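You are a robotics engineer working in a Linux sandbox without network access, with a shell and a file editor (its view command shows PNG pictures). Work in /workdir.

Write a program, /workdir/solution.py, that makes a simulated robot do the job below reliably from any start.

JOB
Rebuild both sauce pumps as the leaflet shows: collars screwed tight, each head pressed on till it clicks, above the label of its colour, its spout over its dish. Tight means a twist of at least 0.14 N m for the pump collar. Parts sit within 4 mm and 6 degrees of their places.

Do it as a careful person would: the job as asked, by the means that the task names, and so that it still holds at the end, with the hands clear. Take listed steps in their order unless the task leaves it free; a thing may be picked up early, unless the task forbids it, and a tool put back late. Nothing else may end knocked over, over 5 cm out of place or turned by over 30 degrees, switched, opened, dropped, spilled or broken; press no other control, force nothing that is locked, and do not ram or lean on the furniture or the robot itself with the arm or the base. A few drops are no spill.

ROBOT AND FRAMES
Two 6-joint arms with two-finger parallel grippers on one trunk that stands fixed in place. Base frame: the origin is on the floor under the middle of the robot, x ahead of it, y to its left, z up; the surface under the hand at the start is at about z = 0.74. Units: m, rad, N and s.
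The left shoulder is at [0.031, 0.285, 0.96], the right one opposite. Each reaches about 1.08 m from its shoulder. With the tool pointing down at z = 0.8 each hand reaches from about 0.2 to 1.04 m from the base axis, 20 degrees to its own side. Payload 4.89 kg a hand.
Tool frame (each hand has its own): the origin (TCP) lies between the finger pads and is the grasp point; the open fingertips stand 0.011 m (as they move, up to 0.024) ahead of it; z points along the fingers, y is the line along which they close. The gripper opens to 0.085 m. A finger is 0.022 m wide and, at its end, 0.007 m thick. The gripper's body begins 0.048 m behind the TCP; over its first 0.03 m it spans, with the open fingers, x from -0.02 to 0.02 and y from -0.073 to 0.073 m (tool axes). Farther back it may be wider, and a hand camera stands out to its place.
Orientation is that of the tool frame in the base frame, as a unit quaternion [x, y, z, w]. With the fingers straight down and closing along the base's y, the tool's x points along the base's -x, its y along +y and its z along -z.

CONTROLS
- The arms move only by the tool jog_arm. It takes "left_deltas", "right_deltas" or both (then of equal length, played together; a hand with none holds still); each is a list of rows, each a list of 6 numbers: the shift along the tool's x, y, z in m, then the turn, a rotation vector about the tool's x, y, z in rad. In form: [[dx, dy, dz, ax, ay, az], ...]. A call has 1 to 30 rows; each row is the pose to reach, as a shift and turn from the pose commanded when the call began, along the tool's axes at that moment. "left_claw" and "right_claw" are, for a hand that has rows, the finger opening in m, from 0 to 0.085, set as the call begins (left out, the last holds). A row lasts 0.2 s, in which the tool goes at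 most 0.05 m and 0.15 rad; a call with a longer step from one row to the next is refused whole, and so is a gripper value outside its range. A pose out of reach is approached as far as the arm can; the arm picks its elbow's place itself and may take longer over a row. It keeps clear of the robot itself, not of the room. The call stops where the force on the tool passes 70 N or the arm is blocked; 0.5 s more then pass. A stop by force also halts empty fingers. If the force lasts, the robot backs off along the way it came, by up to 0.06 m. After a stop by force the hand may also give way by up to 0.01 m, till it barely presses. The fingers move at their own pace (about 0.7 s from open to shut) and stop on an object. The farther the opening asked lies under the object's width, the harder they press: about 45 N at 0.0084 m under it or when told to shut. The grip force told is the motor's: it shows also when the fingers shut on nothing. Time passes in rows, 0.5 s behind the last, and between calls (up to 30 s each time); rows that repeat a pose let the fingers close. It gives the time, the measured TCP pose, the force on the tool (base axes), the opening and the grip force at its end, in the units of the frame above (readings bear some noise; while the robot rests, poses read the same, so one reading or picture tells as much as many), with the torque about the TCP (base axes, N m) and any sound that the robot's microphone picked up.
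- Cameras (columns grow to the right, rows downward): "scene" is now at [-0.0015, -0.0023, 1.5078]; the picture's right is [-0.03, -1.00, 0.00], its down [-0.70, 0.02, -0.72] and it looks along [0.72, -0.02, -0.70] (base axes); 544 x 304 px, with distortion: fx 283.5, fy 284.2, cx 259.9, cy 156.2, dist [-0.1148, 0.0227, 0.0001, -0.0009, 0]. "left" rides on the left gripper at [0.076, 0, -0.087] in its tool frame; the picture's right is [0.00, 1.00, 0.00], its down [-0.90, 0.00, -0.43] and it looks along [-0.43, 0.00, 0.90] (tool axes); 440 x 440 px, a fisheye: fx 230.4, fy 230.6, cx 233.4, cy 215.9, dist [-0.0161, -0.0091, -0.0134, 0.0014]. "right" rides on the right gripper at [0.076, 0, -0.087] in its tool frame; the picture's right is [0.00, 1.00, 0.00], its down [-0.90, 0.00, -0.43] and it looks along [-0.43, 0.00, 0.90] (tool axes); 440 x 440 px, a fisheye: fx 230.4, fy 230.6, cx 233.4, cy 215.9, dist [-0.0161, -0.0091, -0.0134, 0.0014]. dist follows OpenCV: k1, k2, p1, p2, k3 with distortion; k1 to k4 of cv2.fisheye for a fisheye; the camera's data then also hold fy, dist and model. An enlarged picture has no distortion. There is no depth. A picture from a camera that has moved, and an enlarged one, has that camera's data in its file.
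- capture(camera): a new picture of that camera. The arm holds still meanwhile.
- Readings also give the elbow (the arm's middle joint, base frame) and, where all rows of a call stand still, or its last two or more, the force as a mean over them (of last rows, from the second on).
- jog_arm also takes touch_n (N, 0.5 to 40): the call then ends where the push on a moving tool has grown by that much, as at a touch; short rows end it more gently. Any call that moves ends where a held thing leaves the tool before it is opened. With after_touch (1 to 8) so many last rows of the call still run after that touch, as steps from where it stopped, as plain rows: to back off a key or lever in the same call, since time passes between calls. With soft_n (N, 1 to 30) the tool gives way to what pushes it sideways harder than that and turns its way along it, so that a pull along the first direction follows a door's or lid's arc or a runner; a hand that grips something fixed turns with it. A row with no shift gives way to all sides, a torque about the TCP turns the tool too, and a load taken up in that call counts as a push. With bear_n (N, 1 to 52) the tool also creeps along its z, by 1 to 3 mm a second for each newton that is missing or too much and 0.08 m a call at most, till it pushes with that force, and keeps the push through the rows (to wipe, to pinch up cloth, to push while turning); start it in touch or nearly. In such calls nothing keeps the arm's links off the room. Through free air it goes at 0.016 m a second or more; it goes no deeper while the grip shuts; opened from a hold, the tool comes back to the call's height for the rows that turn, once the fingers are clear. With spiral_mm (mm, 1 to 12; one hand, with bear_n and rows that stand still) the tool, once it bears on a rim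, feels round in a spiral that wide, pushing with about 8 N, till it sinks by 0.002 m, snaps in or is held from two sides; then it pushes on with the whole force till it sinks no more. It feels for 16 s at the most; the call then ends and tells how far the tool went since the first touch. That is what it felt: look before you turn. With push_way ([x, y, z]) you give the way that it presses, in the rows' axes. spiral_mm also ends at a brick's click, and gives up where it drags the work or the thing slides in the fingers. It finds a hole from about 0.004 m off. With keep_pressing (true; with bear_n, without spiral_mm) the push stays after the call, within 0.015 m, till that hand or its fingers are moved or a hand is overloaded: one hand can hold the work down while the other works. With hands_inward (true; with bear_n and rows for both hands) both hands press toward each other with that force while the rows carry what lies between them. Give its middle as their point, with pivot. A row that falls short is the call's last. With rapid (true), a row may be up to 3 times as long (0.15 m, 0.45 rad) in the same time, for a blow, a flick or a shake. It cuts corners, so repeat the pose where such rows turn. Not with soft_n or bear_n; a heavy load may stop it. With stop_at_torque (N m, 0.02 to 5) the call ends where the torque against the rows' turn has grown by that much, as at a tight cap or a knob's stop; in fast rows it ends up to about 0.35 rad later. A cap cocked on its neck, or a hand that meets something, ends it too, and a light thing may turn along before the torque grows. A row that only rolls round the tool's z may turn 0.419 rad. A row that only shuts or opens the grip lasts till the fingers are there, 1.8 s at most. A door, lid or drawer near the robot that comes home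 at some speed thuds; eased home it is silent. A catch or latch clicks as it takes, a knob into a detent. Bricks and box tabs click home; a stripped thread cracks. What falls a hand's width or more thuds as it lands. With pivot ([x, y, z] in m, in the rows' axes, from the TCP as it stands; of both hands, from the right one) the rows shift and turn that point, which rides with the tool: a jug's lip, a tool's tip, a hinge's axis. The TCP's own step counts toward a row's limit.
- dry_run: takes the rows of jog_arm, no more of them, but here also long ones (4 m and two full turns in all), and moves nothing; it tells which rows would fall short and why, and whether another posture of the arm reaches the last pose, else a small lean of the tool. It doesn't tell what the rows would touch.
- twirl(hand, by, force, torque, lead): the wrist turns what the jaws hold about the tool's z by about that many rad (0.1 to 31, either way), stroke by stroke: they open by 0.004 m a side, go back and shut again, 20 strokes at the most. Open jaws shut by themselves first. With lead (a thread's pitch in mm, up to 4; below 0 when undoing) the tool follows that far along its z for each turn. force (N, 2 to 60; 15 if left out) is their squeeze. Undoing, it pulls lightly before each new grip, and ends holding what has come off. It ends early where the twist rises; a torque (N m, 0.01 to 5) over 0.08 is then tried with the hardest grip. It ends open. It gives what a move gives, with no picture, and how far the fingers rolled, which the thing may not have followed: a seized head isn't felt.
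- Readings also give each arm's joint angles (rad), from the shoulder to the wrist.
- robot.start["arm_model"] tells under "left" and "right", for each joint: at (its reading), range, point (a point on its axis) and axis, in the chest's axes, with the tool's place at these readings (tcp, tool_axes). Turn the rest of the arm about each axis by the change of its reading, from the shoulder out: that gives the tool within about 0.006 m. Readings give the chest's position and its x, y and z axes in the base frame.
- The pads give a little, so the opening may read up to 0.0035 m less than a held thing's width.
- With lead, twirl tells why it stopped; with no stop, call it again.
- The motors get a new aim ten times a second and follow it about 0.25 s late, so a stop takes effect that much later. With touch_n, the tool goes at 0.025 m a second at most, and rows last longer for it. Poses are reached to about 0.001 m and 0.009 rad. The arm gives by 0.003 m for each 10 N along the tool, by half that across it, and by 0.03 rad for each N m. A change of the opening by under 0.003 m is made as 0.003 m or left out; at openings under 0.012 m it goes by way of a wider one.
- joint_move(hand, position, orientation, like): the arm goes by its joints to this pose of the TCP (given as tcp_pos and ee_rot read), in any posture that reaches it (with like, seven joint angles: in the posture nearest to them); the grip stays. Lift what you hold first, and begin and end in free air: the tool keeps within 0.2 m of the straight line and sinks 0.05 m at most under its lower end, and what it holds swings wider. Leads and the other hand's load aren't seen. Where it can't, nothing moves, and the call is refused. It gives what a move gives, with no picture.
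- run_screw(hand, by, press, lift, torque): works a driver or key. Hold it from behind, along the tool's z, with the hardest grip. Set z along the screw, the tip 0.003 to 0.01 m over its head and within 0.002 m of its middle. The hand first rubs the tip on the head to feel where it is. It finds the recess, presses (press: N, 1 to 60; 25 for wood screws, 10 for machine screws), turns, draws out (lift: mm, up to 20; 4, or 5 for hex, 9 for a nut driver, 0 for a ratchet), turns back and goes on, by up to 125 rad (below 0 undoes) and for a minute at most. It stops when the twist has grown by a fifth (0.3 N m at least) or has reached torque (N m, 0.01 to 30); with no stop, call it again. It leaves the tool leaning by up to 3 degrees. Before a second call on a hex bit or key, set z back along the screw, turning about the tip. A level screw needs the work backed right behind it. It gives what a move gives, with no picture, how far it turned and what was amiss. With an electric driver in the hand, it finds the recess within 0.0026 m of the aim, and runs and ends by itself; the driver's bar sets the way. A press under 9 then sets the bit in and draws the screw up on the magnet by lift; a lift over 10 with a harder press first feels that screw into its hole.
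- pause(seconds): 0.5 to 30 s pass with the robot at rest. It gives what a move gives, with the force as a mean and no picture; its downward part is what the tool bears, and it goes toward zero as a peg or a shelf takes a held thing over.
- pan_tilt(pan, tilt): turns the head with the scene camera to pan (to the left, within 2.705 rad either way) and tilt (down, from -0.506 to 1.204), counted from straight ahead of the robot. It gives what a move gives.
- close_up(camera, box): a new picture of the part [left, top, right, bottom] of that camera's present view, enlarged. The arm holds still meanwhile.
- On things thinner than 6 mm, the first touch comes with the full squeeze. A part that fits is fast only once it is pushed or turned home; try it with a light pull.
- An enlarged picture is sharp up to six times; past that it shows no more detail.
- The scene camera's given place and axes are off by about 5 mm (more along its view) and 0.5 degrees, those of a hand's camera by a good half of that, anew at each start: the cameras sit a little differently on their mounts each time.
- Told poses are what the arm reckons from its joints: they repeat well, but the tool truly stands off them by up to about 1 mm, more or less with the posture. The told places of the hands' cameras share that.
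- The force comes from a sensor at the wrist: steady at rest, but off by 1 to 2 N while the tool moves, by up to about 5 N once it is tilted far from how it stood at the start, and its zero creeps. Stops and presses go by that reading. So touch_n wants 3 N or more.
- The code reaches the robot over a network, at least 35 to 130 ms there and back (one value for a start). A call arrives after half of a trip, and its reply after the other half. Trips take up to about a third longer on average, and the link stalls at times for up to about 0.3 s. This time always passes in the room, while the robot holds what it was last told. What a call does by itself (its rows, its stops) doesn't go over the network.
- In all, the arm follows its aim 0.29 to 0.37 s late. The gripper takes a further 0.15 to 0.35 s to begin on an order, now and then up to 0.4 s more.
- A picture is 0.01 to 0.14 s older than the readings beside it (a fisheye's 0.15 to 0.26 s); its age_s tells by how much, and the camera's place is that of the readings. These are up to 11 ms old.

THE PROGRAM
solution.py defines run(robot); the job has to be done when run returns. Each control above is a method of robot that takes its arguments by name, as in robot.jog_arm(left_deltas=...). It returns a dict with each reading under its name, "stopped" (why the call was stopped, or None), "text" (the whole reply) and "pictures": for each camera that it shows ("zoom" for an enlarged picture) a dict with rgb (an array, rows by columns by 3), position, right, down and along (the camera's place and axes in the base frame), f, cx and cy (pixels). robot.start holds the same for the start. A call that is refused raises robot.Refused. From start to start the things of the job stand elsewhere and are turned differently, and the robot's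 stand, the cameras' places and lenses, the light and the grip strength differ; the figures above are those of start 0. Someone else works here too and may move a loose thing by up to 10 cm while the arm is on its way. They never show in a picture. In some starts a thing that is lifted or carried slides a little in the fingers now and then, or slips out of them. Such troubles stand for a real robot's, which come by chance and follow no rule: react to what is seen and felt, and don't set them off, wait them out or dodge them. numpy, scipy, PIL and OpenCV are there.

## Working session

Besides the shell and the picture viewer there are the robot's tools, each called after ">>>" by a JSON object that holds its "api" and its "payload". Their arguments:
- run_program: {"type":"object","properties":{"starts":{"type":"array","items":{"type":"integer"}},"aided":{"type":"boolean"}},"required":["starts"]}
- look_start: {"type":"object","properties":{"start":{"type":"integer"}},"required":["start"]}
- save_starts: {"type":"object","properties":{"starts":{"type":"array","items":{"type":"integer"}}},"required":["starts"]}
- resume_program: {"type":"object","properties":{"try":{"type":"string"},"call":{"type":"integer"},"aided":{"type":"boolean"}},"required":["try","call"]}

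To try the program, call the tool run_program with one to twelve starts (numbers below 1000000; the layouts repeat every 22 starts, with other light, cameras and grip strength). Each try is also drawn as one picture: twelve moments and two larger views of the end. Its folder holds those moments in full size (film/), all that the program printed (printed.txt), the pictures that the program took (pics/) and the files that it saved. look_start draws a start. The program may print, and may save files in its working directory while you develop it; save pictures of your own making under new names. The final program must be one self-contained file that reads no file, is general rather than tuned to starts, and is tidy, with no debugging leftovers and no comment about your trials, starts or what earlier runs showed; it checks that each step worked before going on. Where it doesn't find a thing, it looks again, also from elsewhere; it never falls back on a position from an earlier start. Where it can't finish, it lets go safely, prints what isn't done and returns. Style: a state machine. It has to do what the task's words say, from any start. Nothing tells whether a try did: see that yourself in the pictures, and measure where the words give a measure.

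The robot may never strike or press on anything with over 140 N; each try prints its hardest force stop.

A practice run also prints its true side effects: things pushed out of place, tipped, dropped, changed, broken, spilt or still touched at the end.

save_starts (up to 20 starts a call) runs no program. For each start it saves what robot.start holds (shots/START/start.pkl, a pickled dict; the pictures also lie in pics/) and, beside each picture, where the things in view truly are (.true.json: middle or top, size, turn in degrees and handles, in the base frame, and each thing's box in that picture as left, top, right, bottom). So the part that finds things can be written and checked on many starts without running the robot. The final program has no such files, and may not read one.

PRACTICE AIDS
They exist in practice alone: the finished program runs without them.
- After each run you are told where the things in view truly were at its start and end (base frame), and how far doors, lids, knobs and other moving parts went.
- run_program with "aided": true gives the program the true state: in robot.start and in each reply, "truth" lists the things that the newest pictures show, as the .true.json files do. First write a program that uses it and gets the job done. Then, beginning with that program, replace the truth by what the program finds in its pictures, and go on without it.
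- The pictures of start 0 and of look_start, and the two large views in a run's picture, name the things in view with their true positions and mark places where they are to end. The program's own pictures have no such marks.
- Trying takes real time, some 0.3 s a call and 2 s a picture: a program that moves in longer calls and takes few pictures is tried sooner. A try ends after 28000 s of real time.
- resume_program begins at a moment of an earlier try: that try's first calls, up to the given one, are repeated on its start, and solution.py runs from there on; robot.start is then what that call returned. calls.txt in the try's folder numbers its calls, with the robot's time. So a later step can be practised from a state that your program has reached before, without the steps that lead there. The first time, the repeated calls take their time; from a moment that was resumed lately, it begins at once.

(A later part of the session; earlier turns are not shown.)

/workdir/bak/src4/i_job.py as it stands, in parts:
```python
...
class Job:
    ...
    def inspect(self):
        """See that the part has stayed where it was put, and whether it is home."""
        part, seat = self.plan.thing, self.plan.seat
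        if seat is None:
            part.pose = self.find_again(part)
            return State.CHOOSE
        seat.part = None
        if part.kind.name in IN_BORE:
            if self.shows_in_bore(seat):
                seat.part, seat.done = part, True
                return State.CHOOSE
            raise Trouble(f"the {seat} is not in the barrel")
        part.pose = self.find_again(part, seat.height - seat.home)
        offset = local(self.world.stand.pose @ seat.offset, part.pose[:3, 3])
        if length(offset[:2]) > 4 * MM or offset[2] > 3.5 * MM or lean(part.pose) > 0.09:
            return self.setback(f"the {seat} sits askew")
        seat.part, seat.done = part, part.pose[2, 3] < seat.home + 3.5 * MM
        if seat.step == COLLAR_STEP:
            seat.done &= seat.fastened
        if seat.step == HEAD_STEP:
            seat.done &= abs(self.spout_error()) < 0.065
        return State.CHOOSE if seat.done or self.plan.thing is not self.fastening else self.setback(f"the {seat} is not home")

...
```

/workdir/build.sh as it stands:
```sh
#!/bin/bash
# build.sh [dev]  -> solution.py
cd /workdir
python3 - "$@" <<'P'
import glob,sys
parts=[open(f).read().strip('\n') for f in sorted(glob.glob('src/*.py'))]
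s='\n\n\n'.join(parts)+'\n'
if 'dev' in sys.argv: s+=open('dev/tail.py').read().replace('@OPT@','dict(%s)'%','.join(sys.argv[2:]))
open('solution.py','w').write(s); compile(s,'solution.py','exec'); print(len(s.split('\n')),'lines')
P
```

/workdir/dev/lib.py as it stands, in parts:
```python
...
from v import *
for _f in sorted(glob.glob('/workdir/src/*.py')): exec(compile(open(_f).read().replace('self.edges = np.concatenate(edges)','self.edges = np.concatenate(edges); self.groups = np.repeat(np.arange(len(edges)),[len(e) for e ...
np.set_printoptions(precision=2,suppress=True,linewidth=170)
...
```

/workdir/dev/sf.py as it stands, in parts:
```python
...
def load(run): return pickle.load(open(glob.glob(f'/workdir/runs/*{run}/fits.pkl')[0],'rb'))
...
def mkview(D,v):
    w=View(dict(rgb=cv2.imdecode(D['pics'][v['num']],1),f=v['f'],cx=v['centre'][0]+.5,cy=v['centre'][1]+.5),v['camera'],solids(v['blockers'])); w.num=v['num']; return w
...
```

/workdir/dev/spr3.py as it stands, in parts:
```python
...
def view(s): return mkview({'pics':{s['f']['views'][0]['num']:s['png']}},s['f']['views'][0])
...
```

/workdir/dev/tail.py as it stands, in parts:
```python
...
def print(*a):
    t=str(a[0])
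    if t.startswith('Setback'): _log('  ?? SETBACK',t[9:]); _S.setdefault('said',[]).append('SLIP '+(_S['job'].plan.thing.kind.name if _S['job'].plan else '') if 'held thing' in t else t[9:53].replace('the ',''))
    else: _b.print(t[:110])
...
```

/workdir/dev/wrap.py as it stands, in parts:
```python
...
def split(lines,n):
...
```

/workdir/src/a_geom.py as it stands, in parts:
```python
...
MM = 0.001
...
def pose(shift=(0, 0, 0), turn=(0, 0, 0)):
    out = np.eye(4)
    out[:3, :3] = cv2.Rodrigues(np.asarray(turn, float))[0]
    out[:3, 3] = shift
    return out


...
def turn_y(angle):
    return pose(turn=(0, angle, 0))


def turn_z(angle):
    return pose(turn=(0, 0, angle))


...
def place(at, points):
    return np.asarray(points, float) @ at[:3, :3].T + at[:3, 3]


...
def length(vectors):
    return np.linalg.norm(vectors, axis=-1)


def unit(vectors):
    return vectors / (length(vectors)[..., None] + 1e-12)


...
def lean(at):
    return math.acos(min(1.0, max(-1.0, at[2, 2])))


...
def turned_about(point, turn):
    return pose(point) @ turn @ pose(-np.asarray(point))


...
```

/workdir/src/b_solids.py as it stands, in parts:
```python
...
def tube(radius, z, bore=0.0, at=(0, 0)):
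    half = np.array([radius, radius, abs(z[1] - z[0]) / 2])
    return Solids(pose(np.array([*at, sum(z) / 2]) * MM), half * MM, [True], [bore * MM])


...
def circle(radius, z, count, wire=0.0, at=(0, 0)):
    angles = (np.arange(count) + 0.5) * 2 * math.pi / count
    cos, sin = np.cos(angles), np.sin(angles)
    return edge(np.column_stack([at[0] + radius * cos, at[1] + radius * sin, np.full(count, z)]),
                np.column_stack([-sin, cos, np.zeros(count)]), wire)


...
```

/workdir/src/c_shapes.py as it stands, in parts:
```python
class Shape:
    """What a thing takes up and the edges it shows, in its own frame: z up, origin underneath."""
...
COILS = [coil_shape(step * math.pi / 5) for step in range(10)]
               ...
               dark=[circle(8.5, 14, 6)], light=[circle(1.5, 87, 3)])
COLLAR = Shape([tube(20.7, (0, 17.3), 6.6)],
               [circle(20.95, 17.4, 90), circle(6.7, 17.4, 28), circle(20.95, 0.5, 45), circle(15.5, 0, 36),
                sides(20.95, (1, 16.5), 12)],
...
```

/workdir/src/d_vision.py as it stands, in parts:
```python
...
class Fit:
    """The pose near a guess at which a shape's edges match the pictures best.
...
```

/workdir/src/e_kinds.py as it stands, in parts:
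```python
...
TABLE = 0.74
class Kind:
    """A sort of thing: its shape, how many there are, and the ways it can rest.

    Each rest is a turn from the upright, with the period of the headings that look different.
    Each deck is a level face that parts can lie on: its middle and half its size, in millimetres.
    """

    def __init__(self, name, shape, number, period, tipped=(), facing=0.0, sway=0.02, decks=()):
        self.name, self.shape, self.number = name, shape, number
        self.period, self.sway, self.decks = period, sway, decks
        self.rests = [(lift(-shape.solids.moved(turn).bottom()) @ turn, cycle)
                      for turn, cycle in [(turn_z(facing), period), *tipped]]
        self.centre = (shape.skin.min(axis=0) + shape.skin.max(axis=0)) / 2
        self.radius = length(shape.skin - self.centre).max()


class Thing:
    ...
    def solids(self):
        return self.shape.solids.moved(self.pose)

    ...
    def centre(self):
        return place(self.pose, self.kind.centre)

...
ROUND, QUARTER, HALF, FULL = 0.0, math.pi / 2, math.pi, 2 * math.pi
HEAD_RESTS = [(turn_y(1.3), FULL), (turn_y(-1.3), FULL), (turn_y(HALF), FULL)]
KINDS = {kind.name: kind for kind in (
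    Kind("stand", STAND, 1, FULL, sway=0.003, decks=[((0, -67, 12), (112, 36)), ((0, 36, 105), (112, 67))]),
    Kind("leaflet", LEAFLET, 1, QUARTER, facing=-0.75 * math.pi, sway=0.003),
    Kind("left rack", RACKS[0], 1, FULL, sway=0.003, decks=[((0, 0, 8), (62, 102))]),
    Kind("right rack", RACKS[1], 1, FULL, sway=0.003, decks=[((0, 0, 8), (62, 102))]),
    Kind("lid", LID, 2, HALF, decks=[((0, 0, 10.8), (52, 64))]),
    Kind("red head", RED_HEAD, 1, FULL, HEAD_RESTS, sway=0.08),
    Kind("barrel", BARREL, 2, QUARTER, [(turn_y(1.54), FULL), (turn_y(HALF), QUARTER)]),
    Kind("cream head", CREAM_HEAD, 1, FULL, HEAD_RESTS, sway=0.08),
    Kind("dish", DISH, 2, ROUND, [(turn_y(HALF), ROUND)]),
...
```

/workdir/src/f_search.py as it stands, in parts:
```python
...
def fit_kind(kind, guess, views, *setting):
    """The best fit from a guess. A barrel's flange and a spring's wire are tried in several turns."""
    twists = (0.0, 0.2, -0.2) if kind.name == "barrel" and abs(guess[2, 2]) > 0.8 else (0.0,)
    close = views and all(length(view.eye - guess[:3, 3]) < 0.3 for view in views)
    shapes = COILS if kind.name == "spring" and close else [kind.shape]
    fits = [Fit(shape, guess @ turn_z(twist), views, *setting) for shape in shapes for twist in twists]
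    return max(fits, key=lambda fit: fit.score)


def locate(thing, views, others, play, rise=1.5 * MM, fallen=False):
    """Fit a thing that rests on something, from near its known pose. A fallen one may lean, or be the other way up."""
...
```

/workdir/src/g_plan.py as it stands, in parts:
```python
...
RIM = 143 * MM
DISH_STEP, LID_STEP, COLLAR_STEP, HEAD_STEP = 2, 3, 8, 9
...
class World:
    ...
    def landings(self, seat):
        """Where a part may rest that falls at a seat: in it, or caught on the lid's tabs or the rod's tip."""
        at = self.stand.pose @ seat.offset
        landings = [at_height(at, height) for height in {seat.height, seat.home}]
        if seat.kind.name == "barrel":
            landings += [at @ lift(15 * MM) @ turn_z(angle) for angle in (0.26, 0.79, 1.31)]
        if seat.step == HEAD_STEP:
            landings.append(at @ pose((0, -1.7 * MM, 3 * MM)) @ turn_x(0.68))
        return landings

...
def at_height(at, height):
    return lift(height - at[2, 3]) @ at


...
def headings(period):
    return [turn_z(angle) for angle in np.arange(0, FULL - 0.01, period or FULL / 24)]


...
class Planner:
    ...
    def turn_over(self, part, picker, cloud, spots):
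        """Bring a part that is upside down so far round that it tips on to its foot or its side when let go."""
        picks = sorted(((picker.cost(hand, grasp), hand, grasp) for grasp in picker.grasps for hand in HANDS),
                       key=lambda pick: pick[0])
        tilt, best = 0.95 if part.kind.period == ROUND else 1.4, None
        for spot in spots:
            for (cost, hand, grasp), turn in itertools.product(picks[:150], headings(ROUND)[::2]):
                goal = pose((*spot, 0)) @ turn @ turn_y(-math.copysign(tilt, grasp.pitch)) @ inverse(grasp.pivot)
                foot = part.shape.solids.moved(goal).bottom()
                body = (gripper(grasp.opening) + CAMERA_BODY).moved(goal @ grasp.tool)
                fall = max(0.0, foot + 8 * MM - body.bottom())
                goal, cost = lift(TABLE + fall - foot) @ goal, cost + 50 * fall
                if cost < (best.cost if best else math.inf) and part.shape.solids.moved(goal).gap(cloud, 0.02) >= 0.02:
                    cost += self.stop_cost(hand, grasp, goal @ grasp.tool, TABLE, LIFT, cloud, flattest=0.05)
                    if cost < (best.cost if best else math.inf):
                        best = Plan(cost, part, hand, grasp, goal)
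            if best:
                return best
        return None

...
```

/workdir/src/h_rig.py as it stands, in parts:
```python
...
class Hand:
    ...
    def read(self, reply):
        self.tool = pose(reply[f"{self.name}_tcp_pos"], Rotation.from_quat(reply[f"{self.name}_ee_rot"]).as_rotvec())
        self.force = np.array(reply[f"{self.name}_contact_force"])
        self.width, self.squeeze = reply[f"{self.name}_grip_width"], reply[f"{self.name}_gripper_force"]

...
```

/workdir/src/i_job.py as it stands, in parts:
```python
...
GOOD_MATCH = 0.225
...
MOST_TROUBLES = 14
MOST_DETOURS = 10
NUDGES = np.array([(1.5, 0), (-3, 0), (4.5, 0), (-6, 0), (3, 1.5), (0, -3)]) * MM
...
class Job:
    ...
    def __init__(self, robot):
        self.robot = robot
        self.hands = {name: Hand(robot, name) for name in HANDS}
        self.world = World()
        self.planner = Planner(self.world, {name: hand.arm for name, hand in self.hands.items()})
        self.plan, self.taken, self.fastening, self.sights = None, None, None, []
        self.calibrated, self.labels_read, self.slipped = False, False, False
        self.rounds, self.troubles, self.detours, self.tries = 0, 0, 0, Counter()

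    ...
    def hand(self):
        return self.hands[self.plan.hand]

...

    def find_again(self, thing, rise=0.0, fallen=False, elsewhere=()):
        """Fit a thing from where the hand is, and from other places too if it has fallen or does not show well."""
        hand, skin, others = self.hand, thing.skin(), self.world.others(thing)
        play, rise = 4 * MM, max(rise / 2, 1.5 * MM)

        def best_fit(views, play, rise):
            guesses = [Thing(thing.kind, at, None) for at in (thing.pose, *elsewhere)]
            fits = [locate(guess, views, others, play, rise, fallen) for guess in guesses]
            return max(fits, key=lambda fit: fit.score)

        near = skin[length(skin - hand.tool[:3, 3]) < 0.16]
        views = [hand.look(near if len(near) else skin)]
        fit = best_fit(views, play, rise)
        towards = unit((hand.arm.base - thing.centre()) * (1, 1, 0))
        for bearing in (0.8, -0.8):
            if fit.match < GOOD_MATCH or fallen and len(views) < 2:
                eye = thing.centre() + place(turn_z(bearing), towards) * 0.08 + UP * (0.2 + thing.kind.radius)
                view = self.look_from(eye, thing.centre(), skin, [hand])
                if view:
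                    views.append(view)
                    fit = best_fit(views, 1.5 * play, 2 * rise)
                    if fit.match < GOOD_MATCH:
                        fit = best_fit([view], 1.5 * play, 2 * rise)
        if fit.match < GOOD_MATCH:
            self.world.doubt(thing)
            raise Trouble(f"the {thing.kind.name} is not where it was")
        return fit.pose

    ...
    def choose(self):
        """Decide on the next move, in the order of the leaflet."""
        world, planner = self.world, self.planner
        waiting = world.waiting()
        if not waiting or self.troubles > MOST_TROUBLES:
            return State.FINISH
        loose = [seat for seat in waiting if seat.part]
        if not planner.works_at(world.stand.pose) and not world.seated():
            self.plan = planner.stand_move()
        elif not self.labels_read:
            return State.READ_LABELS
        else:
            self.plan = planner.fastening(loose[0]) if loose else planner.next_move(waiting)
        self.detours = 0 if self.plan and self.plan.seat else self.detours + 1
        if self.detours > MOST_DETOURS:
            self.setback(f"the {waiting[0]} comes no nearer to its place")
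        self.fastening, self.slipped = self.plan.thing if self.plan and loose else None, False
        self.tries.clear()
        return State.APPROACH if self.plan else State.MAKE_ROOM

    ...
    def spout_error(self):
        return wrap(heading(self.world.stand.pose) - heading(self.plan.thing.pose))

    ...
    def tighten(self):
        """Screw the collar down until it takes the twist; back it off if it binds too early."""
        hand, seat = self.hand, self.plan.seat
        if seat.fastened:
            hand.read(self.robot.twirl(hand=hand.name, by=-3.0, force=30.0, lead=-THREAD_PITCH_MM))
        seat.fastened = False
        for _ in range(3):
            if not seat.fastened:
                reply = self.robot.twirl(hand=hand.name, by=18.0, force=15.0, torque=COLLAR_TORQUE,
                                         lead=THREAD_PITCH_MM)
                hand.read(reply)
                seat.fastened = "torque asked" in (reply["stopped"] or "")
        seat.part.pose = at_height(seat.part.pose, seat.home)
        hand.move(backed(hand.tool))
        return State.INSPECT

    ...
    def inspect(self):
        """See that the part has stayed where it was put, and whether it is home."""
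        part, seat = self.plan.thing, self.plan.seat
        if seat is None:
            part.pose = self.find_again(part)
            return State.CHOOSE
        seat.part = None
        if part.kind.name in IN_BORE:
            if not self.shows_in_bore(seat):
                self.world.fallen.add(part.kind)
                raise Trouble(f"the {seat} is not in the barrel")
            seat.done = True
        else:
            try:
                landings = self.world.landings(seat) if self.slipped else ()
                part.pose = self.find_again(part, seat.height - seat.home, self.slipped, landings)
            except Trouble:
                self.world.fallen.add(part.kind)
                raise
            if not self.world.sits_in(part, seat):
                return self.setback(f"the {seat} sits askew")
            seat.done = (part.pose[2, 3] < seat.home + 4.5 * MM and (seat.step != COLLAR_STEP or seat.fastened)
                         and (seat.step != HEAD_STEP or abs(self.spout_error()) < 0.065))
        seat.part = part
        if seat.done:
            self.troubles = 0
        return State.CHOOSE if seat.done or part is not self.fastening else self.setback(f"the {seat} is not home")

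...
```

```bash
cd /workdir && cat > /tmp/e.py <<'P'
def sub(f,a,b):
    p='/workdir/src/'+f; s=open(p).read(); assert s.count(a)==1,(f,a,s.count(a)); open(p,'w').write(s.replace(a,b))
sub('c_shapes.py','''COLLAR = Shape([tube(20.7, (0, 17.3), 6.6)],
               [circle(20.95, 17.4, 90), circle(6.7, 17.4, 28), circle(20.95, 0.5, 45), circle(15.5, 0, 36),''',
'''COLLAR = Shape([tube(20.7, (0, 14), 16.6), tube(20.7, (14, 17.3), 6.6)],
               [circle(20.95, 17.4, 90), circle(6.7, 17.4, 40), circle(20.95, 0.5, 45), circle(16.8, 0, 60),''')
sub('f_search.py','''    """The best fit from a guess. A barrel's flange and a spring's wire are tried in several turns."""
    twists = (0.0, 0.2, -0.2) if kind.name == "barrel" and abs(guess[2, 2]) > 0.8 else (0.0,)
    close = views and all(length(view.eye - guess[:3, 3]) < 0.3 for view in views)
    shapes = COILS if kind.name == "spring" and close else [kind.shape]
    fits = [Fit(shape, guess @ turn_z(twist), views, *setting) for shape in shapes for twist in twists]
    return max(fits, key=lambda fit: fit.score)
''','''    """The best fit from a guess. A barrel's flange, a head's spout and a spring's wire are tried in several turns."""
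    twists = (0.0, kind.twist, -kind.twist) if kind.twist and abs(guess[2, 2]) > 0.7 else (0.0,)
    close = views and all(length(view.eye - guess[:3, 3]) < 0.3 for view in views)
    shapes = COILS if kind.name == "spring" and close else [kind.shape]
    fits = [(twist, Fit(shape, guess @ turn_z(twist), views, *setting)) for shape in shapes for twist in twists]
    return max(fits, key=lambda option: option[1].score - 0.02 * bool(option[0]))[1]
''')
sub('e_kinds.py','''    Each deck is a level face that parts can lie on: its middle and half its size, in millimetres.
    """

    def __init__(self, name, shape, number, period, tipped=(), facing=0.0, sway=0.02, decks=()):
        self.name, self.shape, self.number = name, shape, number
        self.period, self.sway, self.decks = period, sway, decks
''','''    Each deck is a level face that parts can lie on: its middle and half its size, in millimetres.
    The twist is a turn by which one of its edges can be taken for the next.
    """

    def __init__(self, name, shape, number, period, tipped=(), facing=0.0, sway=0.02, twist=0.0, decks=()):
        self.name, self.shape, self.number = name, shape, number
        self.period, self.sway, self.twist, self.decks = period, sway, twist, decks
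''')
sub('e_kinds.py','RED_HEAD, 1, FULL, HEAD_RESTS, sway=0.08)','RED_HEAD, 1, FULL, HEAD_RESTS, sway=0.08, twist=0.11)')
sub('e_kinds.py','CREAM_HEAD, 1, FULL, HEAD_RESTS, sway=0.08)','CREAM_HEAD, 1, FULL, HEAD_RESTS, sway=0.08, twist=0.11)')
sub('e_kinds.py','(turn_y(HALF), QUARTER)]),','(turn_y(HALF), QUARTER)], twist=0.2),')
sub('g_plan.py','''        if seat.step == HEAD_STEP:
            landings.append(''','''        if seat.step == COLLAR_STEP:
            landings += [at @ turn @ pose((2.9 * MM, 0, 30.3 * MM)) @ turn_y(-1.13) for turn in headings(FULL / 12)]
        if seat.step == HEAD_STEP:
            landings.append(''')
sub('g_plan.py','''        """Bring a part that is upside down so far round that it tips on to its foot or its side when let go."""
''','''        """Lay a part that is upside down on its side, or else bring it so far round that it tips on to its foot."""
''')
sub('g_plan.py','''        tilt, best = 0.95 if part.kind.period == ROUND else 1.4, None
''','''        tilt, best = next((lean(rest) for rest, _ in part.kind.rests if 1 < lean(rest) < 2), 0.95), None
''')
sub('i_job.py','''        self.detours = 0 if self.plan and self.plan.seat else self.detours + 1
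        if self.detours > MOST_DETOURS:''','''        self.moves += 1
        if self.moves > MOST_MOVES:''')
sub('i_job.py','MOST_DETOURS = 10','MOST_MOVES = 14')
sub('i_job.py','self.rounds, self.troubles, self.detours, self.tries','self.rounds, self.troubles, self.moves, self.tries')
sub('i_job.py','''        if seat.done:
            self.troubles = 0
''','''        if seat.done:
            self.troubles, self.moves = 0, 0
''')
sub('i_job.py','''        seat.part.pose = at_height(seat.part.pose, seat.home)
        hand.move''','''        self.slipped = not seat.fastened
        if seat.fastened:
            seat.part.pose = at_height(seat.part.pose, seat.home)
        hand.move''')
sub('i_job.py','''    def find_again(self, thing, rise=0.0, fallen=False, elsewhere=()):
        """Fit a thing from where the hand is, and from other places too if it has fallen or does not show well."""
''','''    def find_again(self, thing, rise=0.0, fallen=False, elsewhere=()):
        """Fit a thing from where the hand is. One that has fallen, does not show well or has its spout to be
        checked is looked at from other places too."""
''')
sub('i_job.py','''        towards = unit((hand.arm.base - thing.centre()) * (1, 1, 0))
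        for bearing in (0.8, -0.8):
            if fit.match < GOOD_MATCH or fallen and len(views) < 2:
''','''        towards = unit((hand.arm.base - thing.centre()) * (1, 1, 0))
        on_rod = "head" in thing.kind.name and thing.pose[2, 3] > TABLE + RIM
        for bearing in (0.8, -0.8):
            if fit.match < GOOD_MATCH or (fallen or on_rod) and len(views) < 2:
''')
sub('i_job.py','abs(self.spout_error()) < 0.065','abs(self.spout_error()) < 0.052')
P
python3 /tmp/e.py && ./build.sh && awk 'length>120{print FILENAME": "FNR": "length}' src/*.py
cd dev && cat > flipall.py <<'P'
"""how often locate(fallen) gets the way up right, on recorded close views"""
from sf import *
TN={'dish':'drip dish','barrel':'pump barrel','collar':'pump collar','red head':'red pump head','cream head':'cream pump head'}
TC={'dish':(0,0,8.5),'barrel':(0,0,61),'collar':(0,0,8.5),'red head':(0,-42,23),'cream head':(0,-42,23)}
res={}
for path in sorted(glob.glob('/workdir/runs/0[012]*_start*/fits.pkl')):
    run=path.split('/')[-2]
    if int(run[:3])<12: continue
    D=pickle.load(open(path,'rb')); seen=set(); n=Counter()
    for k,f in enumerate(D['fits']):
        nm=f['name']
        if nm not in TN or f['state']!='approach' or len(f['views'])!=1 or f['views'][0]['num'] in seen or abs(f['pose'][2,2])<0.9: continue
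        seen.add(f['views'][0]['num']); c=place(f['pose'],np.array(TC[nm])*MM)
        T=[t for t in f['truth'] if t['name']==TN[nm] and length(c-t['centre'])<0.012]
        if not T or c[2]>0.87 or 15<T[0].get('tilt',0)<160: continue
        up=T[0].get('tilt',0)<90; n[nm,up]+=1
        if n[nm,up]>(1 if up else 3) or up and len(res.get((nm,up),[]))>14: continue
        V=[mkview(D,v) for v in f['views']]; K=KINDS[nm]
        G=[f['pose'],f['pose']@turned_about(K.centre,turn_y(HALF))]
        if (G[0][2,2]>0)!=up: G=G[::-1]
        s=[fit_kind(K,g,V,f['play'],f['pivot'],solids(f['around']),f['reach']).score for g in G]
        res.setdefault((nm,up),[]).append((round(s[0]-s[1],2),run[:3]+'_'+run[9:],k))
for key,v in sorted(res.items()): v.sort(); print(key,len(v),'margin of the right way up:',v[:4],'median',v[len(v)//2][0])
P
OMP_NUM_THREADS=1 timeout 560 python3 flipall.py
```

```text
2219 lines
('barrel', True) 15 margin of the right way up: [(0.27, '015_13', 4), (0.28, '015_10', 43), (0.29, '015_2', 48), (0.3, '015_0', 38)] median 0.33
('collar', False) 5 margin of the right way up: [(0.08, '024_77', 380), (0.1, '024_79', 374), (0.14, '024_76', 203), (0.15, '024_76', 221)] median 0.14
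('collar', True) 15 margin of the right way up: [(0.24, '016_2', 200), (0.25, '014_3', 97), (0.25, '014_4', 127), (0.26, '015_12', 104)] median 0.29
('cream head', False) 5 margin of the right way up: [(0.19, '020_41', 283), (0.25, '016_2', 231), (0.29, '020_41', 289), (0.3, '016_2', 229)] median 0.29
('cream head', True) 15 margin of the right way up: [(0.28, '014_1', 124), (0.3, '015_12', 122), (0.32, '015_13', 128), (0.34, '014_4', 145)] median 0.37
('dish', True) 15 margin of the right way up: [(0.3, '014_4', 14), (0.3, '015_12', 4), (0.31, '015_6', 9), (0.32, '015_2', 4)] median 0.35
('red head', False) 2 margin of the right way up: [(0.28, '020_49', 285), (0.28, '023_70', 473)] median 0.28
('red head', True) 15 margin of the right way up: [(0.3, '018_32', 208), (0.3, '021_54', 246), (0.34, '015_12', 129), (0.36, '017_15', 567)] median 0.37
```

```bash
cd /workdir && ls && wc -l solution.py src/*.py && cat build.sh && ls runs | tail -5
```

```text
bak
build.sh
dev
lay.py
pics
runs
shots
solution.py
src
start0
  2218 solution.py
   114 src/a_geom.py
   130 src/b_solids.py
    86 src/c_shapes.py
   111 src/c_zgripper.py
   146 src/d_vision.py
    73 src/e_kinds.py
   243 src/f_search.py
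   583 src/g_plan.py
   115 src/h_rig.py
   599 src/i_job.py
  4418 total
#!/bin/bash
# build.sh [dev]  -> solution.py
cd /workdir
python3 - "$@" <<'P'
import glob,sys
parts=[open(f).read().strip('\n') for f in sorted(glob.glob('src/*.py'))]
s='\n\n\n'.join(parts)+'\n'
if 'dev' in sys.argv: s+=open('dev/tail.py').read().replace('@OPT@','dict(%s)'%','.join(sys.argv[2:]))
open('solution.py','w').write(s); compile(s,'solution.py','exec'); print(len(s.split('\n')),'lines')
P
024_start79
024_start80
024_start81
024_start82
024_start83
```

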